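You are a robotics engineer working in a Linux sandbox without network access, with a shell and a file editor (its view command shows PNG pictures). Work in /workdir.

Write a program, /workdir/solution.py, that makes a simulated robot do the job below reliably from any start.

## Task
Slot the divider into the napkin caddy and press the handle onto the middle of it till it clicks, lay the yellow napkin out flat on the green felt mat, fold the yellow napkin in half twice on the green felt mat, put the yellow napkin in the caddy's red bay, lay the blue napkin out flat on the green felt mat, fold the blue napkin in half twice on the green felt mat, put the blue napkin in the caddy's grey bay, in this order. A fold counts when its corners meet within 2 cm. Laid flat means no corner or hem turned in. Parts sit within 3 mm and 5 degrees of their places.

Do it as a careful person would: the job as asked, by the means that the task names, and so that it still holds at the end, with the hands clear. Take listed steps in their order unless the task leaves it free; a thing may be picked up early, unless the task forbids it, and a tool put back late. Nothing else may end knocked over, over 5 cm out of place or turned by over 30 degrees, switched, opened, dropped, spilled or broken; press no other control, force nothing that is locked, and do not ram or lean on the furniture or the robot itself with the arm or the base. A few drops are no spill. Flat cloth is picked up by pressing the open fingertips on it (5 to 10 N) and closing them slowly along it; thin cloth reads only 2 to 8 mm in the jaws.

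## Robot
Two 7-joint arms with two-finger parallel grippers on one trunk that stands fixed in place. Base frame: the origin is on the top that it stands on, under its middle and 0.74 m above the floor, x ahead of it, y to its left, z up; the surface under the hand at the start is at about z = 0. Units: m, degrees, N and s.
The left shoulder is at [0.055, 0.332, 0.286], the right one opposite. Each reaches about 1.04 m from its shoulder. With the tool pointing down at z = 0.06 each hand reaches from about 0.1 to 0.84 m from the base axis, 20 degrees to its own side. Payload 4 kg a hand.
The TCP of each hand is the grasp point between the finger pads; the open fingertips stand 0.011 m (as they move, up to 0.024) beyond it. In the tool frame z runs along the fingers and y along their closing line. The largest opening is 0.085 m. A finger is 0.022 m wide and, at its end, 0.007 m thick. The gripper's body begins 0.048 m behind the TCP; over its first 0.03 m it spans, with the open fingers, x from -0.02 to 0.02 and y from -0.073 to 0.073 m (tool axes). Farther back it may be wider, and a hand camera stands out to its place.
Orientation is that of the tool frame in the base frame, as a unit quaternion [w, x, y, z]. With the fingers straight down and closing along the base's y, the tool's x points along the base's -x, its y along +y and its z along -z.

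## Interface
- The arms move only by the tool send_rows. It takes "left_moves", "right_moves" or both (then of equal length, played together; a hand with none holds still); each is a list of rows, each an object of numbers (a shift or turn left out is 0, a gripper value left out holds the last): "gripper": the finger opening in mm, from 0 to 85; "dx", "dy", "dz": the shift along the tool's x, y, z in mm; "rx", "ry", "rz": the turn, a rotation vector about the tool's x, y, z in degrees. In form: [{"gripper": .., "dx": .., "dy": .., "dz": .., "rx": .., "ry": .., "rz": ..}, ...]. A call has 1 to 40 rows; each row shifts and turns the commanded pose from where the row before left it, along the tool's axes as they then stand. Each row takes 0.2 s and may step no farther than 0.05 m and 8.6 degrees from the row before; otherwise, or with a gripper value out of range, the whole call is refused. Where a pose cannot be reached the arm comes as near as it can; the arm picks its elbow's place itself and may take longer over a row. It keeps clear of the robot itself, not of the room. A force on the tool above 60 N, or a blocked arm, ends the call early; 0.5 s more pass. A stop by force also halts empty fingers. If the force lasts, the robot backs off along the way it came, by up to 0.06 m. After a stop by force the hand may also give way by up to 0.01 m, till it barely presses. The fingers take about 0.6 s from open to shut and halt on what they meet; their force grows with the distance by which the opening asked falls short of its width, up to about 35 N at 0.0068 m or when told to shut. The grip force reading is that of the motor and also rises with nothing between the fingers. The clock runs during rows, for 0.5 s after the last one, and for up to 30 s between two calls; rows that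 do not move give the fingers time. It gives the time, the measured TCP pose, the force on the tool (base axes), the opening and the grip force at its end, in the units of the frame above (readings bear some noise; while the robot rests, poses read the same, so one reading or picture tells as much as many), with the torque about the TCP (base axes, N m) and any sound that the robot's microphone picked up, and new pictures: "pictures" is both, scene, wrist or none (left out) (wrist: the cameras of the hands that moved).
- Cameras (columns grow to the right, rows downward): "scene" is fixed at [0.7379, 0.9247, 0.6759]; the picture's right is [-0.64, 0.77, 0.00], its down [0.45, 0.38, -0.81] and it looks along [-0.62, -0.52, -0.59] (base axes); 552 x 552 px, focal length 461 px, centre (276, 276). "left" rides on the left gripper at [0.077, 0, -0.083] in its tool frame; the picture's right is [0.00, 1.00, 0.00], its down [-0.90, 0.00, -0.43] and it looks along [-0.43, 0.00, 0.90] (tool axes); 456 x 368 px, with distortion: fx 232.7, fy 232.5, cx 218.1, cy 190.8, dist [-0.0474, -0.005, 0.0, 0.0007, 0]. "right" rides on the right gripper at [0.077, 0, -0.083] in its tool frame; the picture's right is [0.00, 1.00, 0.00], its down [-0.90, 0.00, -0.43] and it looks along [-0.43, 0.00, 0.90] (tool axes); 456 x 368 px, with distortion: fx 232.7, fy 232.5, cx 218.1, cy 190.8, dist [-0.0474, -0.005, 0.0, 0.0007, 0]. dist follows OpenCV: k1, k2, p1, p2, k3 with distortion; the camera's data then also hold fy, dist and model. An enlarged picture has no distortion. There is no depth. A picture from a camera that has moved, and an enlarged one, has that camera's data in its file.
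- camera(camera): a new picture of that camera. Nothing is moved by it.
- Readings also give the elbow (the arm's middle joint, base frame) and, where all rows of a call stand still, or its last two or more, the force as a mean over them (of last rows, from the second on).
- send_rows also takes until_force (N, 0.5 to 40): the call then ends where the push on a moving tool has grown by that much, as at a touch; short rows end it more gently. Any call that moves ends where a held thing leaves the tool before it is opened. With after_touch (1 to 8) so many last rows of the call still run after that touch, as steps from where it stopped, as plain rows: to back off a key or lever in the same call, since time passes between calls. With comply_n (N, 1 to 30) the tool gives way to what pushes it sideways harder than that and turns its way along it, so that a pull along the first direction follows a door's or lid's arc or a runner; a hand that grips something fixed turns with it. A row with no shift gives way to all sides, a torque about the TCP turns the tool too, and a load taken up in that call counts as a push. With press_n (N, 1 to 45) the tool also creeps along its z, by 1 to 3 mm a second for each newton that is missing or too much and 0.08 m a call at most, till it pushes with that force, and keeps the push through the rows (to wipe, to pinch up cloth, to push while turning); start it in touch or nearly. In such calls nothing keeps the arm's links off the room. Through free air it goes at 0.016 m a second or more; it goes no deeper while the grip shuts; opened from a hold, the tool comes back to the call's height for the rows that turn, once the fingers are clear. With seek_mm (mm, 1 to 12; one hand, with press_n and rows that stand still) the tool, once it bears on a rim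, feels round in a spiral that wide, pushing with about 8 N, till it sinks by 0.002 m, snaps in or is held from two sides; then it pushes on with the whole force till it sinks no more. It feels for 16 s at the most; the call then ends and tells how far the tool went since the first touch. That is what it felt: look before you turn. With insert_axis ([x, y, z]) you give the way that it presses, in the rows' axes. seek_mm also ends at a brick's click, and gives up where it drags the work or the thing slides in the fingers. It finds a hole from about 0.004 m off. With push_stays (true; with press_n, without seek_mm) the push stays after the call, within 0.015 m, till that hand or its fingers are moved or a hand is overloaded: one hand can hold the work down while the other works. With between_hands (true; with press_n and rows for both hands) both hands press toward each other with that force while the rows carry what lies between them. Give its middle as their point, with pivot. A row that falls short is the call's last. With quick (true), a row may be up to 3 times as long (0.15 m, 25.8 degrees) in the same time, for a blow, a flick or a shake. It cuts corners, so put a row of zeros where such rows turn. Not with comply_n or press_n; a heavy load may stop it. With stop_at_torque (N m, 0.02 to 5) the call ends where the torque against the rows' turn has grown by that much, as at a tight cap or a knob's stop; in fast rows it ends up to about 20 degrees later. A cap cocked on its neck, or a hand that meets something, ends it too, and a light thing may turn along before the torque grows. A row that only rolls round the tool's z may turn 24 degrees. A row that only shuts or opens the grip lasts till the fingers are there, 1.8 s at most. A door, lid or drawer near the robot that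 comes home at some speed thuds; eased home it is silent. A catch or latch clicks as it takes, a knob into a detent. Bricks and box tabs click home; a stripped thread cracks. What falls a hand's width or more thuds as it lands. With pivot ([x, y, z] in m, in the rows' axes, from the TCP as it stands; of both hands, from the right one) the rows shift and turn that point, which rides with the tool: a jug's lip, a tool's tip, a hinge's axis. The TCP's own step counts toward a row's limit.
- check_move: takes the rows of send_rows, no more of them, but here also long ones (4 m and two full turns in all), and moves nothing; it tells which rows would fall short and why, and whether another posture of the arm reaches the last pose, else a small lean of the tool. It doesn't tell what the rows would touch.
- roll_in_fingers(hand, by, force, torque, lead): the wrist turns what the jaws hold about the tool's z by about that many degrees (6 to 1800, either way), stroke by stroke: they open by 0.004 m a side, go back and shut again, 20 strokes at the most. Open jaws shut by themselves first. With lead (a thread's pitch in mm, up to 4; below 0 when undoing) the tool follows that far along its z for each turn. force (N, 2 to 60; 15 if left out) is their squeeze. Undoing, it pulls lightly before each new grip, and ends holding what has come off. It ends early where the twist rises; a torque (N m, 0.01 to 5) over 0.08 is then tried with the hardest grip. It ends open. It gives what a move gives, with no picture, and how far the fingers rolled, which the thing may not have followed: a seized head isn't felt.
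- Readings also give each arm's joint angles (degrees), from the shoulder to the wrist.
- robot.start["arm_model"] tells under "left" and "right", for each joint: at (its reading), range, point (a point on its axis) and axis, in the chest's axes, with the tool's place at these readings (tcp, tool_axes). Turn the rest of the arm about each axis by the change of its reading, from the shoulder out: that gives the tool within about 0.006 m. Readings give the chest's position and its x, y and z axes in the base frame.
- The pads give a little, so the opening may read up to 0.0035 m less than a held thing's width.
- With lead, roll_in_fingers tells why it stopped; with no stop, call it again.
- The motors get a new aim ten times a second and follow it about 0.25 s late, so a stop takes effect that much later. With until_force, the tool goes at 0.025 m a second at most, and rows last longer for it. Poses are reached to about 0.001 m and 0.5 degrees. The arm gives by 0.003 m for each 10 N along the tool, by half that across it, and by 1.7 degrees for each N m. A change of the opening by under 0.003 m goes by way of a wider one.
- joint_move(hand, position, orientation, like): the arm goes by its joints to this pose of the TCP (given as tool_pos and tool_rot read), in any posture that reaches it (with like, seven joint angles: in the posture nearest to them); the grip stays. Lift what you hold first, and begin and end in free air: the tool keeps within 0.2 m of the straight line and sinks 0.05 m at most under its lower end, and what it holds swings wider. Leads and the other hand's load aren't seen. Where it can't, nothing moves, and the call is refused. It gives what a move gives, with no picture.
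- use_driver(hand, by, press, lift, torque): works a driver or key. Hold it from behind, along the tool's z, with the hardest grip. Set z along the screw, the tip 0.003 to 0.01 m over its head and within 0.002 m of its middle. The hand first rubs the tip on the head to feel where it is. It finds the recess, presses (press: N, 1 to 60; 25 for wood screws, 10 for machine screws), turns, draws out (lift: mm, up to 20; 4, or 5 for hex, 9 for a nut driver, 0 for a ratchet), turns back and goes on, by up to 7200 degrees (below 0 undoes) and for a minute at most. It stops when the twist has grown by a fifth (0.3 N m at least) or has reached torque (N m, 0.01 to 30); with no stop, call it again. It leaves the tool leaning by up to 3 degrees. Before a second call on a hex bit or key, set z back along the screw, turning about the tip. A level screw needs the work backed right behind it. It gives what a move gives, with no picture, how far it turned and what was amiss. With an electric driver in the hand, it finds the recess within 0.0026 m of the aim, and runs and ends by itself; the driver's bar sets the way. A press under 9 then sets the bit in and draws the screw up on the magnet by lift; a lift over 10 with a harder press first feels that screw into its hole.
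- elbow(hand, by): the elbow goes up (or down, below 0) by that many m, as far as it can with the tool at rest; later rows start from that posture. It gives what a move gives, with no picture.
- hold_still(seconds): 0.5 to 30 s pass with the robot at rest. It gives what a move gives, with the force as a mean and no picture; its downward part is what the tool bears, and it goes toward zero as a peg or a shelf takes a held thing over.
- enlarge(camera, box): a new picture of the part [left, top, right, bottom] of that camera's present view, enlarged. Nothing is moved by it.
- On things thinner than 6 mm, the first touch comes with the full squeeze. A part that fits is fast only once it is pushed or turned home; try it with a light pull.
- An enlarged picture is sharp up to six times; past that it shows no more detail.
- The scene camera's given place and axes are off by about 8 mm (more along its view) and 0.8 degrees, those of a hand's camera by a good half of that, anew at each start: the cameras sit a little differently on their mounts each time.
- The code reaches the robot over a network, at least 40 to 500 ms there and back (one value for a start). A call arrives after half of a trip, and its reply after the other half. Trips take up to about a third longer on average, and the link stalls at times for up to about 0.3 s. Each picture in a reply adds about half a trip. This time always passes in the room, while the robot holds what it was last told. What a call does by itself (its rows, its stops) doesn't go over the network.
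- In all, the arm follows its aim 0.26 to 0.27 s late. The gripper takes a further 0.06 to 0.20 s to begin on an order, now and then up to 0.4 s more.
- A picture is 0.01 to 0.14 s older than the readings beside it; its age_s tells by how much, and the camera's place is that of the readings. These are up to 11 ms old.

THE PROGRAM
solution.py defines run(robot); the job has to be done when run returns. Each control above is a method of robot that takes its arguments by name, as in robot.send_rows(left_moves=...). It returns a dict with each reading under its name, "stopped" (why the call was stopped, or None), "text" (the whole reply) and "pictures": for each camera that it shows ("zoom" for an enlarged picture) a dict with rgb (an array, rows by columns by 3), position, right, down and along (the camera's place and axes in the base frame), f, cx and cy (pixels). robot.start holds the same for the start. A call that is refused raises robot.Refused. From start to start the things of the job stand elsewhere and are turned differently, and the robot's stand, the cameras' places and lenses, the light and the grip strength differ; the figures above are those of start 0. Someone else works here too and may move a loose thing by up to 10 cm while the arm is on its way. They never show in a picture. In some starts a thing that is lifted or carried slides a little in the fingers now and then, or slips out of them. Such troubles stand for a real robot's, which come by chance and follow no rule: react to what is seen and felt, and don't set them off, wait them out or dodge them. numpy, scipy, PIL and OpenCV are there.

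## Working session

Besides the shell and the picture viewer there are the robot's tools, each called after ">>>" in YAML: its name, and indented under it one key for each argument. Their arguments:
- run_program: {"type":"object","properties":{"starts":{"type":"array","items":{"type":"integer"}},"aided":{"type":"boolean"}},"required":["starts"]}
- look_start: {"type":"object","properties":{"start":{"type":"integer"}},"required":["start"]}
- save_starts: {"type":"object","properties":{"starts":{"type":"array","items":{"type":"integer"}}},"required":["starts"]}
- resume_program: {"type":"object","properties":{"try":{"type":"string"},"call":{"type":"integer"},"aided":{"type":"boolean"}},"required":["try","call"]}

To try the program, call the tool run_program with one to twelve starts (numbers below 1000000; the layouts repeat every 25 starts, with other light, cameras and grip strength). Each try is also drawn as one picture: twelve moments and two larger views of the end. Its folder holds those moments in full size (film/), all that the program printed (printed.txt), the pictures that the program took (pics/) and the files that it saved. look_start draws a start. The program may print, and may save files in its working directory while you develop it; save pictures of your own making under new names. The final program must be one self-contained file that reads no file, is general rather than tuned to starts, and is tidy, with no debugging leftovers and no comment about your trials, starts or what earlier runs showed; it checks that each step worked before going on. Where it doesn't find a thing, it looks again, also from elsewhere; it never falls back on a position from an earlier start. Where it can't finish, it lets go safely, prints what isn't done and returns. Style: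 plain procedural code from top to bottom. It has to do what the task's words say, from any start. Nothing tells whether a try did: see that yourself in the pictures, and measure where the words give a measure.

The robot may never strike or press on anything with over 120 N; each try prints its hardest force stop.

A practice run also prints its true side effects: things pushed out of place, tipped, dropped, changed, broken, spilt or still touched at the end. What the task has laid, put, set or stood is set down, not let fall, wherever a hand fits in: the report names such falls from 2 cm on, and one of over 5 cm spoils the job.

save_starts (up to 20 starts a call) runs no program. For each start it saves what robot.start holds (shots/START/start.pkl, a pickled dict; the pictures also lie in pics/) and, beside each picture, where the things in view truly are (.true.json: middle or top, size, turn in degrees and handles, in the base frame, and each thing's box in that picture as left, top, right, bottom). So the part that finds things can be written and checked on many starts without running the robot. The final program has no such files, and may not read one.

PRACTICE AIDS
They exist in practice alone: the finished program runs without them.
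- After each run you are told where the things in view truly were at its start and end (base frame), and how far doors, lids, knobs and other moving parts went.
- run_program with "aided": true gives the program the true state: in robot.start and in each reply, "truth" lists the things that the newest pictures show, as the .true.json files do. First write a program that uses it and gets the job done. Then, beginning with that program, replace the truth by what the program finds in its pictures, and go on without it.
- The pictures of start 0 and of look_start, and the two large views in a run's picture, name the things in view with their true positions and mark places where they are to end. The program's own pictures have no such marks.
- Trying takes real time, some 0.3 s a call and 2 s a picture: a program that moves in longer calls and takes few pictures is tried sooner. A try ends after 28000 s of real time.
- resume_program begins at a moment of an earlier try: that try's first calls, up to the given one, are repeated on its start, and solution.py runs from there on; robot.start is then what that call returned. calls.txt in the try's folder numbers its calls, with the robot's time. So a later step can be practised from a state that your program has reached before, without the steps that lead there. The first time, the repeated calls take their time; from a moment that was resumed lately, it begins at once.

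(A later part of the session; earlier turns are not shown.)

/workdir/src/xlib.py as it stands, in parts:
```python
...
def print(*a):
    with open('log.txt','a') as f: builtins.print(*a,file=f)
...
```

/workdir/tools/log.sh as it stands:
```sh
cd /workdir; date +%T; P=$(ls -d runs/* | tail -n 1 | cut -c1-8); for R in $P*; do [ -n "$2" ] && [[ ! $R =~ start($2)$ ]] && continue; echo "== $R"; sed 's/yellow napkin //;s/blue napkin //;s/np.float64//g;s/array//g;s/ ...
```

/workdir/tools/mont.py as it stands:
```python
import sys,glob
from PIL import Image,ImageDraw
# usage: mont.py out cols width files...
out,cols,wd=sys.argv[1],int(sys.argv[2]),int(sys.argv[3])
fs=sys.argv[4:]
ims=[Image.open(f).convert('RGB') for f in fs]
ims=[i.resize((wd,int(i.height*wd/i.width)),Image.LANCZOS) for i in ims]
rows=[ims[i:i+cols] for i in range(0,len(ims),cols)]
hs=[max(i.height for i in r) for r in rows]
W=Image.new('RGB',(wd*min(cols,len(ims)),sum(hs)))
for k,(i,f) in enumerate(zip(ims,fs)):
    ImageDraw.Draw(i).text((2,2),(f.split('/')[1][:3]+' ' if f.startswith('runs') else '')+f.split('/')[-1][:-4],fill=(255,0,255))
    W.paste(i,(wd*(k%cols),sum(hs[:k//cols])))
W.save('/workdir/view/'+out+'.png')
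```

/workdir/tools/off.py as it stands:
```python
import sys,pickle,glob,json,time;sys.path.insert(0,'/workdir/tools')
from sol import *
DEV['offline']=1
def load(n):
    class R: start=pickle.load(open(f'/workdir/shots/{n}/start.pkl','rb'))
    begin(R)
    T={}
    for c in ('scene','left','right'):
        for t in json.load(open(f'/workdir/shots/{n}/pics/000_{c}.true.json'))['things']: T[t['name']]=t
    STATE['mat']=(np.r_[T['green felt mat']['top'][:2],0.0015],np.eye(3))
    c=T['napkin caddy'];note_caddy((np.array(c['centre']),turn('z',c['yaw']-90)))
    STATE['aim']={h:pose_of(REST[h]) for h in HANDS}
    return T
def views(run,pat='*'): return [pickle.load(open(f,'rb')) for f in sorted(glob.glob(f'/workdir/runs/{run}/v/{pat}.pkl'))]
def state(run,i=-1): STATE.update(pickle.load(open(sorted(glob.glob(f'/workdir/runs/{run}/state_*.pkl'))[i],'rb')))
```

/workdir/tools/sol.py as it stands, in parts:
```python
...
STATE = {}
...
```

>>> run_program:
  starts: [101,102,103,105,106,110,112,114,118,123]
  aided: true

```text
start 101: the program ran to its end; ended at 203 s after 82 calls; force stops 0; side effects: none; picture: runs/034_start101/film.png
truly, at the start (base frame, m): napkin caddy middle [0.131, 0.664, 0.02], turned -84.0 degrees; caddy divider middle [0.215, 0.674, 0.044], turned -84.0 degrees; caddy handle middle [0.041, 0.655, 0.017], turned -74.0 degrees; yellow napkin middle [0.398, 0.154, 0.018], its own corners [[0.379, 0.054, 0.001], [0.441, 0.123, 0.001], [0.346, 0.256, 0.007], [0.353, 0.126, 0.001]], 31% lying open; green felt mat top [0.25, 0.375, 0.003], turned 90.0 degrees; caddy's red bay top [0.041, 0.654, 0.006], turned -84.0 degrees; blue napkin middle [0.13, 0.07, 0.017], its own corners [[0.137, 0.017, 0.001], [0.049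, 0.093, 0.01], [0.035, 0.152, 0.002], [0.24, 0.125, 0.001]], 39% lying open; caddy's grey bay top [0.221, 0.674, 0.006], turned -84.0 degrees; teal sock middle [0.27, -0.11, 0.004], its own corners (two of the hem, then the upper outer ends) [[0.413, -0.142, 0.005], [0.276, -0.044, 0.005], [0.119, -0.122, 0.006], [0.147, -0.172, 0.007]], the middle of its top edge [0.299, -0.114, 0.001], 100% lying open; teal sock middle [0.27, -0.215, 0.004], its own corners (two of the hem, then the upper outer ends) [[0.413, -0.247, 0.005], [0.276, -0.149, 0.005], [0.119, -0.227, 0.006], [0.147, -0.277, 0.007]], the middle of its top edge [0.299, -0.219, 0.001], 100% lying open
truly, at the end (base frame, m): napkin caddy middle [0.131, 0.664, 0.02], turned -84.0 degrees; caddy divider middle [0.13, 0.664, 0.041], turned -84.0 degrees; caddy handle middle [0.13, 0.664, 0.077], turned -84.0 degrees; yellow napkin middle [0.398, 0.154, 0.018], its own corners [[0.379, 0.054, 0.001], [0.441, 0.123, 0.001], [0.346, 0.256, 0.007], [0.353, 0.126, 0.001]], 31% lying open; green felt mat top [0.25, 0.375, 0.003], turned 90.0 degrees; caddy's red bay top [0.04, 0.654, 0.006], turned -84.0 degrees; blue napkin middle [0.13, 0.07, 0.017], its own corners [[0.137, 0.017, 0.001], [0.049, 0.093, 0.01], [0.035, 0.152, 0.002], [0.24, 0.125, 0.001]], 39% lying open; caddy's grey bay top [0.221, 0.674, 0.006], turned -84.0 degrees; teal sock middle [0.27, -0.11, 0.004], its own corners (two of the hem, then the upper outer ends) [[0.413, -0.142, 0.005], [0.276, -0.044, 0.005], [0.119, -0.122, 0.006], [0.147, -0.172, 0.007]], the middle of its top edge [0.299, -0.114, 0.001], 100% lying open; teal sock middle [0.27, -0.215, 0.004], its own corners (two of the hem, then the upper outer ends) [[0.413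, -0.247, 0.005], [0.276, -0.149, 0.005], [0.119, -0.227, 0.006], [0.147, -0.277, 0.007]], the middle of its top edge [0.299, -0.219, 0.001], 100% lying open

start 102: the program ran to its end; ended at 196 s after 84 calls; force stops 0; side effects: none; picture: runs/034_start102/film.png
truly, at the start (base frame, m): napkin caddy middle [0.242, 0.663, 0.02], turned 90.0 degrees; caddy divider middle [0.157, 0.663, 0.044], turned 90.0 degrees; caddy handle middle [0.332, 0.664, 0.017], turned 100.0 degrees; yellow napkin middle [0.36, 0.134, 0.015], its own corners [[0.42, 0.041, 0.001], [0.43, 0.131, 0.001], [0.247, 0.202, 0.006], [0.325, 0.079, 0.001]], 31% lying open; green felt mat top [0.25, 0.375, 0.003], turned 90.0 degrees; caddy's red bay top [0.333, 0.664, 0.006], turned 90.0 degrees; blue napkin middle [0.112, 0.113, 0.019], its own corners [[0.101, 0.076, 0.001], [0.017, 0.142, 0.028], [0.082, 0.211, 0.007], [0.158, 0.114, 0.003]], 32% lying open; caddy's grey bay top [0.152, 0.663, 0.006], turned 90.0 degrees; teal sock middle [0.27, -0.11, 0.004], its own corners (two of the hem, then the upper outer ends) [[0.413, -0.142, 0.005], [0.276, -0.044, 0.005], [0.119, -0.122, 0.006], [0.147, -0.172, 0.007]], the middle of its top edge [0.299, -0.114, 0.001], 100% lying open; teal sock middle [0.27, -0.215, 0.004], its own corners (two of the hem, then the upper outer ends) [[0.413, -0.247, 0.005], [0.276, -0.149, 0.005], [0.119, -0.227, 0.006], [0.147, -0.277, 0.007]], the middle of its top edge [0.299, -0.219, 0.001], 100% lying open
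truly, at the end (base frame, m): napkin caddy middle [0.242, 0.663, 0.02], turned 90.0 degrees; caddy divider middle [0.242, 0.663, 0.041], turned 90.0 degrees; caddy handle middle [0.242, 0.663, 0.077], turned -90.0 degrees; yellow napkin middle [0.36, 0.134, 0.015], its own corners [[0.42, 0.041, 0.001], [0.43, 0.131, 0.001], [0.247, 0.202, 0.006], [0.325, 0.079, 0.001]], 31% lying open; green felt mat top [0.25, 0.375, 0.003], turned 90.0 degrees; caddy's red bay top [0.333, 0.664, 0.006], turned 90.0 degrees; blue napkin middle [0.112, 0.113, 0.019], its own corners [[0.101, 0.076, 0.001], [0.017, 0.142, 0.028], [0.082, 0.211, 0.007], [0.158, 0.114, 0.003]], 32% lying open; caddy's grey bay top [0.151, 0.663, 0.006], turned 90.0 degrees; teal sock middle [0.27, -0.11, 0.004], its own corners (two of the hem, then the upper outer ends) [[0.413, -0.142, 0.005], [0.276, -0.044, 0.005], [0.119, -0.122, 0.006], [0.147, -0.172, 0.007]], the middle of its top edge [0.299, -0.114, 0.001], 100% lying open; teal sock middle [0.27, -0.215, 0.004], its own corners (two of the hem, then the upper outer ends) [[0.413, -0.247, 0.005], [0.276, -0.149, 0.005], [0.119, -0.227, 0.006], [0.147, -0.277, 0.007]], the middle of its top edge [0.299, -0.219, 0.001], 100% lying open

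start 103: the program ran to its end; ended at 195 s after 83 calls; force stops 0; side effects: none; picture: runs/034_start103/film.png
truly, at the start (base frame, m): napkin caddy middle [0.216, 0.725, 0.02], turned 90.0 degrees; caddy divider middle [0.131, 0.726, 0.044], turned 90.0 degrees; caddy handle middle [0.306, 0.725, 0.017], turned 100.0 degrees; yellow napkin middle [0.381, 0.18, 0.02], its own corners [[0.356, 0.071, 0.001], [0.432, 0.139, 0.002], [0.328, 0.29, 0.006], [0.326, 0.157, 0.001]], 28% lying open; green felt mat top [0.25, 0.425, 0.003], turned 90.0 degrees; caddy's red bay top [0.307, 0.725, 0.006], turned 90.0 degrees; blue napkin middle [0.108, 0.119, 0.017], its own corners [[0.115, 0.084, 0.01], [0.019, 0.133, 0.009], [0.034, 0.212, 0.003], [0.212, 0.145, 0.001]], 37% lying open; caddy's grey bay top [0.126, 0.726, 0.006], turned 90.0 degrees; teal sock middle [0.27, -0.06, 0.004], its own corners (two of the hem, then the upper outer ends) [[0.413, -0.092, 0.005], [0.276, 0.006, 0.005], [0.119, -0.072, 0.006], [0.147, -0.122, 0.007]], the middle of its top edge [0.299, -0.064, 0.001], 100% lying open; teal sock middle [0.27, -0.165, 0.004], its own corners (two of the hem, then the upper outer ends) [[0.413, -0.197, 0.005], [0.276, -0.099, 0.005], [0.119, -0.177, 0.006], [0.147, -0.227, 0.007]], the middle of its top edge [0.299, -0.169, 0.001], 100% lying open
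truly, at the end (base frame, m): napkin caddy middle [0.216, 0.725, 0.02], turned 90.0 degrees; caddy divider middle [0.216, 0.725, 0.041], turned 90.0 degrees; caddy handle middle [0.216, 0.725, 0.077], turned -91.0 degrees; yellow napkin middle [0.381, 0.18, 0.02], its own corners [[0.356, 0.071, 0.001], [0.432, 0.139, 0.002], [0.328, 0.29, 0.006], [0.326, 0.157, 0.001]], 28% lying open; green felt mat top [0.25, 0.425, 0.003], turned 90.0 degrees; caddy's red bay top [0.307, 0.725, 0.006], turned 90.0 degrees; blue napkin middle [0.108, 0.119, 0.017], its own corners [[0.115, 0.084, 0.01], [0.019, 0.133, 0.009], [0.034, 0.212, 0.003], [0.212, 0.145, 0.001]], 37% lying open; caddy's grey bay top [0.125, 0.726, 0.006], turned 90.0 degrees; teal sock middle [0.27, -0.06, 0.004], its own corners (two of the hem, then the upper outer ends) [[0.413, -0.092, 0.005], [0.276, 0.006, 0.005], [0.119, -0.072, 0.006], [0.147, -0.122, 0.007]], the middle of its top edge [0.299, -0.064, 0.001], 100% lying open; teal sock middle [0.27, -0.165, 0.004], its own corners (two of the hem, then the upper outer ends) [[0.413, -0.197, 0.005], [0.276, -0.099, 0.005], [0.119, -0.177, 0.006], [0.147, -0.227, 0.007]], the middle of its top edge [0.299, -0.169, 0.001], 100% lying open

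start 105: the program ran to its end; ended at 188 s after 84 calls; force stops 0; side effects: none; picture: runs/034_start105/film.png
truly, at the start (base frame, m): napkin caddy middle [0.213, 0.721, 0.02], turned 91.0 degrees; caddy divider middle [0.128, 0.719, 0.044], turned 91.0 degrees; caddy handle middle [0.303, 0.722, 0.017], turned 101.0 degrees; yellow napkin middle [0.325, 0.15, 0.016], its own corners [[0.305, 0.053, 0.001], [0.35, 0.122, 0.001], [0.27, 0.259, 0.005], [0.267, 0.125, 0.001]], 30% lying open; green felt mat top [0.2, 0.425, 0.003], turned 90.0 degrees; caddy's red bay top [0.304, 0.722, 0.006], turned 91.0 degrees; blue napkin middle [0.069, 0.118, 0.018], its own corners [[0.088, 0.096, 0.01], [-0.014, 0.076, 0.029], [-0.027, 0.206, 0.001], [0.171, 0.178, 0.001]], 37% lying open; caddy's grey bay top [0.122, 0.719, 0.006], turned 91.0 degrees; teal sock middle [0.22, -0.06, 0.004], its own corners (two of the hem, then the upper outer ends) [[0.363, -0.092, 0.005], [0.226, 0.006, 0.005], [0.069, -0.072, 0.006], [0.097, -0.122, 0.007]], the middle of its top edge [0.249, -0.064, 0.001], 100% lying open; teal sock middle [0.22, -0.165, 0.004], its own corners (two of the hem, then the upper outer ends) [[0.363, -0.197, 0.005], [0.226, -0.099, 0.005], [0.069, -0.177, 0.006], [0.097, -0.227, 0.007]], the middle of its top edge [0.249, -0.169, 0.001], 100% lying open
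truly, at the end (base frame, m): napkin caddy middle [0.211, 0.719, 0.02], turned 91.0 degrees; caddy divider middle [0.211, 0.719, 0.041], turned 91.0 degrees; caddy handle middle [0.211, 0.719, 0.077], turned -89.0 degrees; yellow napkin middle [0.325, 0.15, 0.016], its own corners [[0.305, 0.053, 0.001], [0.35, 0.122, 0.001], [0.27, 0.259, 0.005], [0.267, 0.125, 0.001]], 30% lying open; green felt mat top [0.2, 0.425, 0.003], turned 90.0 degrees; caddy's red bay top [0.302, 0.72, 0.006], turned 91.0 degrees; blue napkin middle [0.069, 0.118, 0.018], its own corners [[0.088, 0.096, 0.01], [-0.014, 0.076, 0.029], [-0.027, 0.206, 0.001], [0.171, 0.178, 0.001]], 37% lying open; caddy's grey bay top [0.12, 0.718, 0.006], turned 91.0 degrees; teal sock middle [0.22, -0.06, 0.004], its own corners (two of the hem, then the upper outer ends) [[0.363, -0.092, 0.005], [0.226, 0.006, 0.005], [0.069, -0.072, 0.006], [0.097, -0.122, 0.007]], the middle of its top edge [0.249, -0.064, 0.001], 100% lying open; teal sock middle [0.22, -0.165, 0.004], its own corners (two of the hem, then the upper outer ends) [[0.363, -0.197, 0.005], [0.226, -0.099, 0.005], [0.069, -0.177, 0.006], [0.097, -0.227, 0.007]], the middle of its top edge [0.249, -0.169, 0.001], 100% lying open

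start 106: the program ran to its end; ended at 186 s after 84 calls; force stops 0; side effects: none; picture: runs/034_start106/film.png
truly, at the start (base frame, m): napkin caddy middle [0.235, 0.677, 0.02], turned 93.0 degrees; caddy divider middle [0.15, 0.673, 0.044], turned 93.0 degrees; caddy handle middle [0.325, 0.682, 0.017], turned 103.0 degrees; yellow napkin middle [0.372, 0.165, 0.02], its own corners [[0.413, 0.069, 0.001], [0.43, 0.152, 0.001], [0.286, 0.242, 0.005], [0.305, 0.11, 0.001]], 30% lying open; green felt mat top [0.25, 0.375, 0.003], turned 90.0 degrees; caddy's red bay top [0.325, 0.682, 0.006], turned 93.0 degrees; blue napkin middle [0.127, 0.087, 0.017], its own corners [[0.132, 0.047, 0.001], [0.028, 0.117, 0.006], [0.069, 0.206, 0.005], [0.238, 0.091, 0.001]], 39% lying open; caddy's grey bay top [0.144, 0.673, 0.006], turned 93.0 degrees; teal sock middle [0.27, -0.11, 0.004], its own corners (two of the hem, then the upper outer ends) [[0.413, -0.142, 0.005], [0.276, -0.044, 0.005], [0.119, -0.122, 0.006], [0.147, -0.172, 0.007]], the middle of its top edge [0.299, -0.114, 0.001], 100% lying open
truly, at the end (base frame, m): napkin caddy middle [0.235, 0.677, 0.02], turned 93.0 degrees; caddy divider middle [0.234, 0.678, 0.041], turned 93.0 degrees; caddy handle middle [0.235, 0.678, 0.077], turned -87.0 degrees; yellow napkin middle [0.372, 0.165, 0.02], its own corners [[0.413, 0.069, 0.001], [0.43, 0.152, 0.001], [0.286, 0.242, 0.005], [0.305, 0.11, 0.001]], 30% lying open; green felt mat top [0.25, 0.375, 0.003], turned 90.0 degrees; caddy's red bay top [0.325, 0.682, 0.006], turned 93.0 degrees; blue napkin middle [0.127, 0.087, 0.017], its own corners [[0.132, 0.047, 0.001], [0.028, 0.117, 0.006], [0.069, 0.206,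 0.005], [0.238, 0.091, 0.001]], 39% lying open; caddy's grey bay top [0.144, 0.673, 0.006], turned 93.0 degrees; teal sock middle [0.27, -0.11, 0.004], its own corners (two of the hem, then the upper outer ends) [[0.413, -0.142, 0.005], [0.276, -0.044, 0.005], [0.119, -0.122, 0.006], [0.147, -0.172, 0.007]], the middle of its top edge [0.299, -0.114, 0.001], 100% lying open; teal sock middle [0.27, -0.215, 0.004], its own corners (two of the hem, then the upper outer ends) [[0.413, -0.247, 0.005], [0.276, -0.149, 0.005], [0.119, -0.227, 0.006], [0.147, -0.277, 0.007]], the middle of its top edge [0.299, -0.219, 0.001], 100% lying open

start 110: the program ran to its end; ended at 184 s after 82 calls; force stops 0; side effects: none; picture: runs/034_start110/film.png
truly, at the start (base frame, m): napkin caddy middle [0.098, 0.705, 0.02], turned 87.0 degrees; caddy divider middle [0.014, 0.709, 0.044], turned 87.0 degrees; caddy handle middle [0.188, 0.7, 0.017], turned 97.0 degrees; yellow napkin middle [0.37, 0.168, 0.017], its own corners [[0.353, 0.068, 0.001], [0.415, 0.13, 0.001], [0.318, 0.276, 0.007], [0.304, 0.157, 0.001]], 30% lying open; green felt mat top [0.2, 0.425, 0.003], turned 90.0 degrees; caddy's red bay top [0.189, 0.7, 0.006], turned 87.0 degrees; blue napkin middle [0.054, 0.138, 0.017], its own corners [[0.043, 0.101, 0.004], [-0.028, 0.18, 0.005], [0.016, 0.257, 0.004], [0.159, 0.144, 0.001]], 35% lying open; teal sock middle [0.22, -0.06, 0.004], its own corners (two of the hem, then the upper outer ends) [[0.363, -0.092, 0.005], [0.226, 0.006, 0.005], [0.069, -0.072, 0.006], [0.097, -0.122, 0.007]], the middle of its top edge [0.249, -0.064, 0.001], 100% lying open; teal sock middle [0.22, -0.165, 0.004], its own corners (two of the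 hem, then the upper outer ends) [[0.363, -0.197, 0.005], [0.226, -0.099, 0.005], [0.069, -0.177, 0.006], [0.097, -0.227, 0.007]], the middle of its top edge [0.249, -0.169, 0.001], 100% lying open
truly, at the end (base frame, m): napkin caddy middle [0.098, 0.705, 0.02], turned 87.0 degrees; caddy divider middle [0.098, 0.705, 0.041], turned 87.0 degrees; caddy handle middle [0.098, 0.705, 0.077], turned 87.0 degrees; yellow napkin middle [0.37, 0.168, 0.017], its own corners [[0.353, 0.068, 0.001], [0.415, 0.13, 0.001], [0.318, 0.276, 0.007], [0.304, 0.157, 0.001]], 30% lying open; green felt mat top [0.2, 0.425, 0.003], turned 90.0 degrees; caddy's red bay top [0.189, 0.7, 0.006], turned 87.0 degrees; blue napkin middle [0.054, 0.138, 0.017], its own corners [[0.043, 0.101, 0.004], [-0.028, 0.18, 0.005], [0.016, 0.257, 0.004], [0.159, 0.144, 0.001]], 35% lying open; caddy's grey bay top [0.008, 0.71, 0.006], turned 87.0 degrees; teal sock middle [0.22, -0.06, 0.004], its own corners (two of the hem, then the upper outer ends) [[0.363, -0.092, 0.005], [0.226, 0.006, 0.005], [0.069, -0.072, 0.006], [0.097, -0.122, 0.007]], the middle of its top edge [0.249, -0.064, 0.001], 100% lying open; teal sock middle [0.22, -0.165, 0.004], its own corners (two of the hem, then the upper outer ends) [[0.363, -0.197, 0.005], [0.226, -0.099, 0.005], [0.069, -0.177, 0.006], [0.097, -0.227, 0.007]], the middle of its top edge [0.249, -0.169, 0.001], 100% lying open

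start 112: the program ran to its end; ended at 192 s after 83 calls; force stops 0; side effects: none; picture: runs/034_start112/film.png
truly, at the start (base frame, m): napkin caddy middle [0.124, 0.73, 0.02], turned -82.0 degrees; caddy divider middle [0.208, 0.742, 0.044], turned -82.0 degrees; caddy handle middle [0.034, 0.718, 0.017], turned -72.0 degrees; yellow napkin middle [0.323, 0.159, 0.018], its own corners [[0.341, 0.05, 0.006], [0.364, 0.141, 0.001], [0.237, 0.251, 0.004], [0.269, 0.116, 0.001]], 27% lying open; green felt mat top [0.2, 0.425, 0.003], turned 90.0 degrees; caddy's red bay top [0.034, 0.718, 0.006], turned -82.0 degrees; blue napkin middle [0.039, 0.126, 0.015], its own corners [[0.047, 0.109, 0.004], [-0.054, 0.132, 0.023], [-0.053, 0.214, 0.001], [0.138, 0.17, 0.001]], 37% lying open; caddy's grey bay top [0.213, 0.743, 0.006], turned -82.0 degrees; teal sock middle [0.22, -0.06, 0.004], its own corners (two of the hem, then the upper outer ends) [[0.363, -0.092, 0.005], [0.226, 0.006, 0.005], [0.069, -0.072, 0.006], [0.097, -0.122, 0.007]], the middle of its top edge [0.249, -0.064, 0.001], 100% lying open; teal sock middle [0.22, -0.165, 0.004], its own corners (two of the hem, then the upper outer ends) [[0.363, -0.197, 0.005], [0.226, -0.099, 0.005], [0.069, -0.177, 0.006], [0.097, -0.227, 0.007]], the middle of its top edge [0.249, -0.169, 0.001], 100% lying open
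truly, at the end (base frame, m): napkin caddy middle [0.123, 0.73, 0.02], turned -82.0 degrees; caddy divider middle [0.124, 0.731, 0.041], turned -82.0 degrees; caddy handle middle [0.124, 0.731, 0.077], turned -83.0 degrees; yellow napkin middle [0.323, 0.159, 0.018], its own corners [[0.341, 0.05, 0.006], [0.364, 0.141, 0.001], [0.237, 0.251, 0.004], [0.269, 0.116, 0.001]], 27% lying open; green felt mat top [0.2, 0.425, 0.003], turned 90.0 degrees; caddy's red bay top [0.034, 0.718, 0.006], turned -82.0 degrees; blue napkin middle [0.039, 0.126, 0.015], its own corners [[0.047, 0.109, 0.004], [-0.054, 0.132, 0.023], [-0.053, 0.214, 0.001], [0.138, 0.17, 0.001]], 37% lying open; caddy's grey bay top [0.213, 0.743, 0.006], turned -82.0 degrees; teal sock middle [0.22, -0.06, 0.004], its own corners (two of the hem, then the upper outer ends) [[0.363, -0.092, 0.005], [0.226, 0.006, 0.005], [0.069, -0.072, 0.006], [0.097, -0.122, 0.007]], the middle of its top edge [0.249, -0.064, 0.001], 100% lying open; teal sock middle [0.22, -0.165, 0.004], its own corners (two of the hem, then the upper outer ends) [[0.363, -0.197, 0.005], [0.226, -0.099, 0.005], [0.069, -0.177, 0.006], [0.097, -0.227, 0.007]], the middle of its top edge [0.249, -0.169, 0.001], 100% lying open

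start 114: the program ran to its end; ended at 219 s after 99 calls; force stops 0; side effects: none; picture: runs/034_start114/film.png
truly, at the start (base frame, m): napkin caddy middle [0.24, 0.678, 0.02], turned 88.0 degrees; caddy divider middle [0.155, 0.682, 0.044], turned 88.0 degrees; caddy handle middle [0.33, 0.674, 0.017], turned 98.0 degrees; yellow napkin middle [0.382, 0.142, 0.016], its own corners [[0.432, 0.046, 0.001], [0.454, 0.121, 0.001], [0.273, 0.188, 0.015], [0.352, 0.093, 0.001]], 33% lying open; green felt mat top [0.25, 0.375, 0.003], turned 90.0 degrees; caddy's red bay top [0.33, 0.674, 0.006], turned 88.0 degrees; blue napkin middle [0.139, 0.054, 0.017], its own corners [[0.152, 0.021, 0.001], [0.065, 0.094, 0.012], [0.071, 0.16, 0.001], [0.255, 0.074, 0.001]], 38% lying open; caddy's grey bay top [0.149, 0.682, 0.006], turned 88.0 degrees; teal sock middle [0.27, -0.11, 0.004], its own corners (two of the hem, then the upper outer ends) [[0.413, -0.142, 0.005], [0.276, -0.044, 0.005], [0.119, -0.122, 0.006], [0.147, -0.172, 0.007]], the middle of its top edge [0.299, -0.114, 0.001], 100% lying open; teal sock middle [0.27, -0.215, 0.004], its own corners (two of the hem, then the upper outer ends) [[0.413, -0.247, 0.005], [0.276, -0.149, 0.005], [0.119, -0.227, 0.006], [0.147, -0.277, 0.007]], the middle of its top edge [0.299, -0.219, 0.001], 100% lying open
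truly, at the end (base frame, m): napkin caddy middle [0.24, 0.678, 0.02], turned 88.0 degrees; caddy divider middle [0.24, 0.677, 0.041], turned 88.0 degrees; caddy handle middle [0.24, 0.677, 0.077], turned -93.0 degrees; yellow napkin middle [0.382, 0.142, 0.016], its own corners [[0.432, 0.046, 0.001], [0.454, 0.121, 0.001], [0.273, 0.188, 0.015], [0.352, 0.093, 0.001]], 33% lying open; green felt mat top [0.25, 0.375, 0.003], turned 90.0 degrees; caddy's red bay top [0.33, 0.674, 0.006], turned 88.0 degrees; blue napkin middle [0.139, 0.054, 0.017], its own corners [[0.152, 0.021, 0.001], [0.065, 0.094, 0.012], [0.071, 0.16, 0.001], [0.255, 0.074, 0.001]], 38% lying open; caddy's grey bay top [0.149, 0.681, 0.006], turned 88.0 degrees; teal sock middle [0.27, -0.11, 0.004], its own corners (two of the hem, then the upper outer ends) [[0.413, -0.142, 0.005], [0.276, -0.044, 0.005], [0.119, -0.122, 0.006], [0.147, -0.172, 0.007]], the middle of its top edge [0.299, -0.114, 0.001], 100% lying open; teal sock middle [0.27, -0.215, 0.004], its own corners (two of the hem, then the upper outer ends) [[0.413, -0.247, 0.005], [0.276, -0.149, 0.005], [0.119, -0.227, 0.006], [0.147, -0.277, 0.007]], the middle of its top edge [0.299, -0.219, 0.001], 100% lying open
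Setback: stopped in row 2 (left hand): the held thing left the tool; the commanded pose is now the measured one

start 118: the program ran to its end; ended at 179 s after 83 calls; force stops 0; side effects: none; picture: runs/034_start118/film.png
truly, at the start (base frame, m): napkin caddy middle [0.218, 0.711, 0.02], turned 90.0 degrees; caddy divider middle [0.133, 0.711, 0.044], turned 90.0 degrees; caddy handle middle [0.308, 0.711, 0.017], turned 100.0 degrees; yellow napkin middle [0.39, 0.143, 0.016], its own corners [[0.397, 0.05, 0.001], [0.466, 0.134, 0.001], [0.295, 0.218, 0.003], [0.326, 0.094, 0.001]], 32% lying open; green felt mat top [0.25, 0.425, 0.003], turned 90.0 degrees; caddy's red bay top [0.309, 0.711, 0.006], turned 90.0 degrees; blue napkin middle [0.151, 0.125, 0.019], its own corners [[0.159, 0.061, 0.001], [0.057, 0.135, 0.002], [0.085, 0.235, 0.006], [0.233, 0.148, 0.001]], 33% lying open; caddy's grey bay top [0.128, 0.711, 0.006], turned 90.0 degrees; teal sock middle [0.27, -0.06, 0.004], its own corners (two of the hem, then the upper outer ends) [[0.413, -0.092, 0.005], [0.276, 0.006, 0.005], [0.119, -0.072, 0.006], [0.147, -0.122, 0.007]], the middle of its top edge [0.299, -0.064, 0.001], 100% lying open; teal sock middle [0.27, -0.165, 0.004], its own corners (two of the hem, then the upper outer ends) [[0.413, -0.197, 0.005], [0.276, -0.099, 0.005], [0.119, -0.177, 0.006], [0.147, -0.227, 0.007]], the middle of its top edge [0.299, -0.169, 0.001], 100% lying open
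truly, at the end (base frame, m): napkin caddy middle [0.218, 0.711, 0.02], turned 90.0 degrees; caddy divider middle [0.219, 0.711, 0.041], turned 90.0 degrees; caddy handle middle [0.219, 0.711, 0.077], turned -90.0 degrees; yellow napkin middle [0.39, 0.143, 0.016], its own corners [[0.397, 0.05, 0.001], [0.466, 0.134, 0.001], [0.295, 0.218, 0.003], [0.326, 0.094, 0.001]], 32% lying open; green felt mat top [0.25, 0.425, 0.003], turned 90.0 degrees; caddy's red bay top [0.309, 0.711, 0.006], turned 90.0 degrees; blue napkin middle [0.151, 0.125, 0.019], its own corners [[0.159, 0.061, 0.001], [0.057, 0.135, 0.002], [0.085, 0.235, 0.006], [0.233, 0.148, 0.001]], 33% lying open; caddy's grey bay top [0.128, 0.711, 0.006], turned 90.0 degrees; teal sock middle [0.27, -0.06, 0.004], its own corners (two of the hem, then the upper outer ends) [[0.413, -0.092, 0.005], [0.276, 0.006, 0.005], [0.119, -0.072, 0.006], [0.147, -0.122, 0.007]], the middle of its top edge [0.299, -0.064, 0.001], 100% lying open; teal sock middle [0.27, -0.165, 0.004], its own corners (two of the hem, then the upper outer ends) [[0.413, -0.197, 0.005], [0.276, -0.099, 0.005], [0.119, -0.177, 0.006], [0.147, -0.227, 0.007]], the middle of its top edge [0.299, -0.169, 0.001], 100% lying open

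start 123: the program ran to its end; ended at 323 s after 163 calls; force stops 0; side effects: none; picture: runs/034_start123/film.png
truly, at the start (base frame, m): napkin caddy middle [0.179, 0.733, 0.02], turned 89.0 degrees; caddy divider middle [0.094, 0.735, 0.044], turned 89.0 degrees; caddy handle middle [0.269, 0.731, 0.017], turned 99.0 degrees; yellow napkin middle [0.332, 0.228, 0.018], its own corners [[0.328, 0.128, 0.002], [0.365, 0.202, 0.001], [0.273, 0.337, 0.007], [0.279, 0.2, 0.001]], 31% lying open; green felt mat top [0.2, 0.425, 0.003], turned 90.0 degrees; caddy's red bay top [0.27, 0.731, 0.006], turned 89.0 degrees; blue napkin middle [0.065, 0.148, 0.016], its own corners [[0.068, 0.134, 0.001], [-0.012, 0.195, 0.02], [0.013, 0.252, 0.003], [0.176, 0.157, 0.001]], 36% lying open; caddy's grey bay top [0.089, 0.735, 0.006], turned 89.0 degrees; teal sock middle [0.22, -0.06, 0.004], its own corners (two of the hem, then the upper outer ends) [[0.363, -0.092, 0.005], [0.226, 0.006, 0.005], [0.069, -0.072, 0.006], [0.097, -0.122, 0.007]], the middle of its top edge [0.249, -0.064, 0.001], 100% lying open; teal sock middle [0.22, -0.165, 0.004], its own corners (two of the hem, then the upper outer ends) [[0.363, -0.197, 0.005], [0.226, -0.099, 0.005], [0.069, -0.177, 0.006], [0.097, -0.227, 0.007]], the middle of its top edge [0.249, -0.169, 0.001], 100% lying open
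truly, at the end (base frame, m): napkin caddy middle [0.182, 0.722, 0.02], turned 88.0 degrees; caddy divider middle [0.227, 0.721, 0.058], turned 90.0 degrees; caddy handle middle [0.271, 0.72, 0.017], turned 98.0 degrees; yellow napkin middle [0.332, 0.228, 0.018], its own corners [[0.328, 0.128, 0.002], [0.365, 0.202, 0.001], [0.273, 0.337, 0.007], [0.279, 0.2, 0.001]], 31% lying open; green felt mat top [0.2, 0.425, 0.003], turned 90.0 degrees; caddy's red bay top [0.272, 0.72, 0.006], turned 88.0 degrees; blue napkin middle [0.065, 0.148, 0.016], its own corners [[0.068, 0.134, 0.001], [-0.012, 0.195, 0.02], [0.013, 0.252, 0.003], [0.176, 0.157, 0.001]], 36% lying open; caddy's grey bay top [0.091, 0.725, 0.006], turned 88.0 degrees; teal sock middle [0.22, -0.06, 0.004], its own corners (two of the hem, then the upper outer ends) [[0.363, -0.092, 0.005], [0.226, 0.006, 0.005], [0.069, -0.072, 0.006], [0.097, -0.122, 0.007]], the middle of its top edge [0.249, -0.064, 0.001], 100% lying open; teal sock middle [0.22, -0.165, 0.004], its own corners (two of the hem, then the upper outer ends) [[0.363, -0.197, 0.005], [0.226, -0.099, 0.005], [0.069, -0.177, 0.006], [0.097, -0.227, 0.007]], the middle of its top edge [0.249, -0.169, 0.001], 100% lying open
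Setback: the divider does not sink into its slots
Setback: the divider is not in sight
Setback: the divider is not in sight
Setback: the divider is not in sight
Setback: the divider is not in sight
Setback: the fingers met something beside the handle
Setback: the fingers met something beside the handle
Setback: the fingers met something beside the handle
Setback: the fingers met something beside the handle
Setback: the fingers met something beside the handle
```

```bash
cd /workdir && bash tools/log.sh "ERROR|MARK handle|sunk" '' 250; grep -c "press_n': 11" runs/034*/calls.log | tr '\n' ' '; grep -c "seek_mm" runs/034*/calls.log | tr '\n' ' '
```

```text
16:41:47
== runs/034_start101
[55 142s] sunk -0.003
[78 193s] MARK handle real 240
== runs/034_start102
[56 138s] sunk -0.0052
[80 186s] MARK handle real 245
== runs/034_start103
[55 140s] sunk -0.0093
[79 187s] MARK handle real 243
== runs/034_start105
[56 137s] sunk -0.0107
[80 180s] MARK handle real 251
== runs/034_start106
[55 129s] sunk -0.0031
[80 177s] MARK handle real 232
== runs/034_start110
[55 131s] sunk -0.0022
[78 176s] MARK handle real 235
== runs/034_start112
[56 139s] sunk -0.0078
[79 184s] MARK handle real 237
== runs/034_start114
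[57 140s] sunk -0.0049
[72 168s] ERROR Setback('stopped in row 2 (left hand): the held thing left the tool; the commanded pose is now the measured one') succeeds:1202 > press_handle:984 > travel:300 > play:245
[95 210s] MARK handle real 266
== runs/034_start118
[55 127s] sunk -0.0034
[79 171s] MARK handle real 218
== runs/034_start123
[55 130s] sunk 0.0159
[66 152s] sunk 0.0218
[77 184s] sunk 0.0206
[78 187s] ERROR Setback('the divider does not sink into its slots') succeeds:1202 > slot_divider:974
[87 207s] ERROR Setback('the divider is not in sight') succeeds:1202 > slot_divider:952 > find_divider:844 > find_part:833 > search:702
[94 220s] ERROR Setback('the divider is not in sight') succeeds:1202 > slot_divider:952 > find_divider:844 > find_part:833 > search:702
[101 232s] ERROR Setback('the divider is not in sight') succeeds:1202 > slot_divider:952 > find_divider:844 > find_part:833 > search:702
[108 245s] ERROR Setback('the divider is not in sight') succeeds:1202 > slot_divider:952 > find_divider:844 > find_part:833 > search:702
[118 259s] ERROR Setback('the fingers met something beside the handle') succeeds:1202 > press_handle:980 > pick_up:871
[128 273s] ERROR Setback('the fingers met something beside the handle') succeeds:1202 > press_handle:980 > pick_up:871
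[138 286s] ERROR Setback('the fingers met something beside the handle') succeeds:1202 > press_handle:980 > pick_up:871
[148 300s] ERROR Setback('the fingers met something beside the handle') succeeds:1202 > press_handle:980 > pick_up:871
[158 313s] ERROR Setback('the fingers met something beside the handle') succeeds:1202 > press_handle:980 > pick_up:871
[159 316s] MARK handle real 409
runs/034_start101/calls.log:1 runs/034_start102/calls.log:1 runs/034_start103/calls.log:1 runs/034_start105/calls.log:1 runs/034_start106/calls.log:1 runs/034_start110/calls.log:1 runs/034_start112/calls.log:1 runs/034_start114/calls.log:1 runs/034_start118/calls.log:1 runs/034_start123/calls.log:0 runs/034_start101/calls.log:0 runs/034_start102/calls.log:1 runs/034_start103/calls.log:1 runs/034_start105/calls.log:1 runs/034_start106/calls.log:0 runs/034_start110/calls.log:0 runs/034_start112/calls.log:1 runs/034_start114/calls.log:1 runs/034_start118/calls.log:0 runs/034_start123/calls.log:3 
```

```bash
cd /workdir && bash tools/log.sh "held|expected|seated|TRUTH caddy div" '103|105|112|123' 120; python3 tools/mont.py a 4 420 runs/034_start{103,105,112}/d/*fitheld* runs/034_start105/d/*fitseated* runs/034_start123/d/0[4-6]*fit{held,seated}*; sed -n '33,42p' runs/034_start123/calls.log | cut -c1-250
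```

```text
16:44:30
== runs/034_start103
[48 119s] fit held [0.3714 0.458 0.0427] 89.51 tilt 0.1 0.92
[48 119s] expected [0.3815 0.4561 0.0512]
[48 119s] TRUTH caddy divider [0.381, 0.456, 0.052] 90.0 0
[55 140s] fit seated [0.2414 0.7173 0.0584] 89.5 tilt 0.25 0.54
[55 140s] TRUTH caddy divider [0.216, 0.725, 0.041] 90.0 1
== runs/034_start105
[49 115s] fit held [0.3257 0.4664 0.042 ] 91.3 tilt -0.08 0.77
[49 115s] expected [0.3304 0.4565 0.0527]
[49 115s] TRUTH caddy divider [0.33, 0.461, 0.052] 91.0 0
[56 137s] fit seated [0.2383 0.6901 0.0843] 91.09 tilt -0.22 0.43
[56 137s] TRUTH caddy divider [0.211, 0.719, 0.041] 91.0 0
== runs/034_start112
[49 123s] fit held [0.321 0.4567 0.0457] 97.87 tilt 0.43 0.93
[49 123s] expected [0.3299 0.4561 0.0523]
[49 123s] TRUTH caddy divider [0.33, 0.457, 0.054] -82.0 0
[56 139s] fit seated [0.1565 0.7254 0.0622] -82.28 tilt -0.19 0.47
[56 139s] TRUTH caddy divider [0.123, 0.73, 0.041] -82.0 2
== runs/034_start123
[48 117s] fit held [0.3907 0.456 0.0519] 88.87 tilt 0.32 0.0
[48 117s] expected [0.3907 0.456 0.0519]
[48 117s] TRUTH caddy divider [0.391, 0.457, 0.053] 89.0 0
[55 130s] fit seated [0.2393 0.7329 0.0521] 88.76 tilt 35.05 0.14
[55 130s] TRUTH caddy divider [0.24, 0.733, 0.058] 89.0 0
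[59 138s] fit held [0.3906 0.4551 0.0524] 88.87 tilt 0.0 0.0
[59 138s] expected [0.3906 0.4551 0.0524]
[59 138s] TRUTH caddy divider [0.39, 0.456, 0.053] 89.0 0
[66 152s] fit seated [0.2393 0.733 0.0519] 88.84 tilt 34.92 0.14
[66 152s] TRUTH caddy divider [0.239, 0.732, 0.058] 88.0 0
[70 161s] fit held [0.3897 0.4557 0.0511] 88.79 tilt -0.08 0.0
[70 161s] expected [0.3897 0.4557 0.0511]
[70 161s] TRUTH caddy divider [0.39, 0.457, 0.046] 89.0 0
[77 184s] fit seated [0.2392 0.7319 0.0428] 88.8 tilt 34.6 0.15
[77 184s] TRUTH caddy divider [0.231, 0.724, 0.058] 89.0 1
47 117.4 slot_divider>measure_divider>move [9]  L 390.8,455.8,83.9 w6.5 F-0.9,0.1,0.7 j26/13  
49 122.0 slot_divider>hover>move [19]  L 239.7,732.3,125.8 w6.5 F0.2,0.6,-0.4 j30/18  
52 124.7 succeeds>slot_divider>move [8]  L 239.7,732.2,112.4 w6.5 F-0.2,0.7,0.6 j31/18  
53 126.3 succeeds>slot_divider>move [17] {'until_force': 8} L 240.1,732.5,106.1 w6.5 F-0.1,-0.9,-0.1 j32/18 stopped in row 5 (left hand): the force on the tool changed by as much as was asked; the commanded pose now li 
54 129.8 succeeds>slot_divider [3] {'press_n': 15, 'seek_mm': 5} L 239.7,731.4,88.9 w6.5 F0.0,-0.3,1.4 j34/17 stopped in row 3 (left hand): it sank and bears again, or is held from two sides; the commanded pose is now th {'the left tool went since th
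56 132.5 succeeds>slot_divider>move [9]  L 240.1,730.9,154.1 w6.5 F-0.5,-0.2,-0.7 j28/20  
57 135.9 slot_divider>measure_divider>travel [14]  L 391.2,456.4,124.7 w6.5 F0.2,0.8,0.0 j21/17 R 320.1,-20.3,242.9 w39.8 F-0.1,0.1,0.0 j16/0  
58 138.3 slot_divider>measure_divider>move [9]  L 390.6,455.1,84.4 w6.5 F0.0,0.0,0.3 j26/15  
60 143.1 slot_divider>hover>move [19]  L 240.0,731.4,125.3 w6.5 F0.7,0.6,-0.4 j30/21  
63 145.7 succeeds>slot_divider>move [8]  L 240.0,732.9,112.7 w6.5 F-0.2,-0.4,-1.4 j32/20  
```

View /workdir/view/a.png

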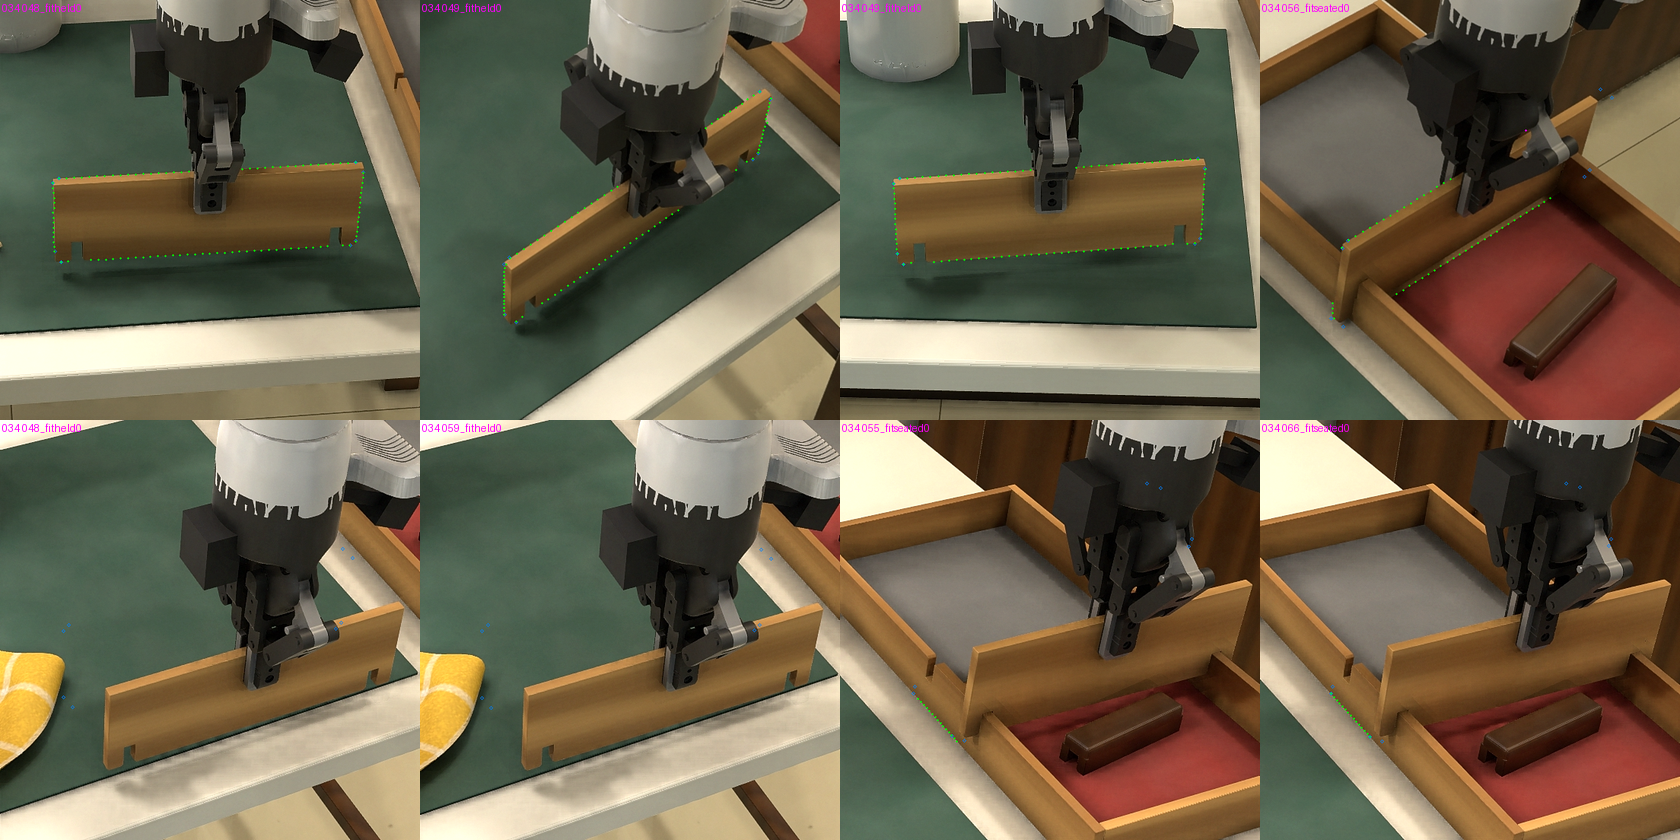

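```bash
cd /workdir && bash tools/log.sh "survey \[|rough caddy|refind" '' 130 | grep -v "^==" | head -n 50 | awk 'NR>0' | grep -E "survey|rough"; bash tools/log.sh "." 123 130 | head -n 22; cat > /tmp/t.py <<'E'
import sys;sys.path.insert(0,'/workdir/tools')
from off import *
for r in sorted(glob.glob('/workdir/runs/034*')):
    state(r.split('/')[-1],0);print(r[-3:],STATE['mount']['left'],STATE['mount']['scene'])
for i,v in enumerate(views('034_start123','0[012]*')[:10]): cv2.imwrite('/tmp/s%d.png'%i,v['rgb'][:,:,::-1])
E
python3 /tmp/t.py; python3 tools/mont.py a 5 330 /tmp/s?.png
```

```text
[2 7s] rough caddy [0.123 0.631 0. ] -174.0 0.6959
[20 52s] survey [0.2509 0.3761 0.0015] 0.5663 [0.1304 0.6644 0.02 ] -173.7129 0.3753
[2 6s] rough caddy [0.244 0.67 0. ] 0.0 0.8097
[20 48s] survey [0.251 0.3763 0.0015] 0.45 [0.242 0.6631 0.02 ] 0.3474 0.5003
[2 6s] rough caddy [0.202 0.728 0. ] 0.0 0.5398
[20 47s] survey [0.251 0.4259 0.0015] 0.6 [0.2165 0.7249 0.02 ] -0.4097 0.4881
[2 6s] rough caddy [0.217 0.714 0. ] 3.0 0.7241
[20 45s] survey [0.2006 0.4269 0.0015] 0.5175 [0.2124 0.721 0.02 ] 1.1963 0.4637
[2 6s] rough caddy [0.239 0.667 0. ] 3.0 0.7058
[20 46s] survey [0.2509 0.3769 0.0015] 0.49 [0.2344 0.6778 0.02 ] 2.6546 0.4774
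[2 7s] rough caddy [0.117 0.709 0. ] -3.0 0.7859
[21 49s] survey [0.2007 0.4264 0.0015] 0.4906 [0.0981 0.7051 0.02 ] -3.0452 0.4742
[2 6s] rough caddy [0.102 0.695 0. ] -171.0 0.5863
[20 46s] survey [0.2012 0.4258 0.0015] 0.5863 [0.1243 0.7302 0.02 ] -172.1954 0.3805
[2 6s] rough caddy [0.234 0.677 0. ] -3.0 0.7802
[21 49s] survey [0.2515 0.3759 0.0015] 0.5188 [0.2399 0.6775 0.02 ] -2.3906 0.4752
[2 6s] rough caddy [0.219 0.717 0. ] 0.0 0.7483
[20 45s] survey [0.2509 0.4268 0.0015] 0.6112 [0.2183 0.7117 0.02 ] -0.1278 0.5276
[2 6s] rough caddy [0.231 0.719 0. ] 0.0 0.5339
[20 45s] survey [0.2603 0.4261 0.0015] 0.285 [0.2391 0.7317 0.02 ] -1.1957 0.2607
16:47:56
== runs/034_start123
[2 6s] rough caddy [0.231 0.719 0. ] 0.0 0.5339
[20 45s] survey [0.2603 0.4261 0.0015] 0.285 [0.2391 0.7317 0.02 ] -1.1957 0.2607
[20 45s] {'left': ([0.9758, 0.9964, 1.0233]), 'right': ([1.123 , 1.1139, 1.1243]), 'scene': ([1.4205, 1.3992, 1.4446])}
[20 45s] MARK survey real 58
[20 45s] TRUTH napkin caddy [0.179, 0.733, 0.02] 89.0 0
[23 60s] rough divider [0.0961 0.7357 0. ] 87.0 0.8628
[26 63s] fit divider [0.0939 0.7347 0.0435] 88.9 tilt -0.0 0.63
[26 63s] notches 44.4845 366.6949
[29 72s] fit divider [0.0939 0.735 0.0435] -91.13 tilt 0.0 0.53
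[32 78s] hand-over ((2.620125317730871), (([ 0.34 , 0.389 , 0.1047, 90. , -0. , -35. ]), ([ 0.34 , 0.341 , 0.1618, -0. , 0. , 55. 
[48 117s] fit held [0.3907 0.456 0.0519] 88.87 tilt 0.32 0.0
[48 117s] expected [0.3907 0.456 0.0519]
[48 117s] TRUTH caddy divider [0.391, 0.457, 0.053] 89.0 0
[51 122s] refind [0.2392 0.732 0.02 ] -1.2389 0.4893
[55 130s] fit seated [0.2393 0.7329 0.0521] 88.76 tilt 35.05 0.14
[55 130s] TRUTH caddy divider [0.24, 0.733, 0.058] 89.0 0
[55 130s] sunk 0.0159
[59 138s] fit held [0.3906 0.4551 0.0524] 88.87 tilt 0.0 0.0
[59 138s] expected [0.3906 0.4551 0.0524]
[59 138s] TRUTH caddy divider [0.39, 0.456, 0.053] 89.0 0
101 [-0.0031 -0.0005 -0.0024 -0.0015  0.0051 -0.003 ] [-0.0052  0.0076  0.0116  0.0032 -0.0283 -0.012 ]
102 [ 0.0026  0.0012 -0.003   0.0068  0.0077  0.0003] [-0.0132 -0.0002  0.0029  0.0006 -0.0078 -0.0018]
103 [ 0.0022  0.0007 -0.0004 -0.0036  0.0082 -0.0082] [-0.001   0.      0.0189  0.0094 -0.001  -0.0017]
105 [ 0.0004  0.0061  0.0115 -0.0003  0.0043  0.0069] [ 0.0062  0.0135  0.0024 -0.0124  0.0018 -0.0057]
106 [ 0.0037  0.0006  0.0103  0.0017  0.0072 -0.0028] [ 0.0011  0.0012 -0.0019  0.0009 -0.0065  0.0076]
110 [ 0.0045 -0.0037 -0.0038 -0.0082 -0.0019  0.0035] [-0.0088  0.0018  0.0101 -0.0101 -0.0024 -0.0038]
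112 [ 0.0029 -0.0007  0.0013  0.0004  0.0048 -0.0025] [ 0.005   0.0089  0.0137  0.0057 -0.0233  0.0024]
114 [ 0.0024 -0.0061  0.0053 -0.0055  0.01   -0.009 ] [-0.004   0.0006 -0.0105  0.0071  0.      0.0045]
118 [ 0.0016 -0.0024 -0.0061  0.0014  0.003   0.0063] [-0.0135 -0.0053 -0.0081  0.0061 -0.0021  0.0045]
123 [-0.0033 -0.      0.0055  0.0012  0.0033  0.0027] [ 0.0254  0.0298 -0.0459 -0.0201  0.017  -0.0021]
```

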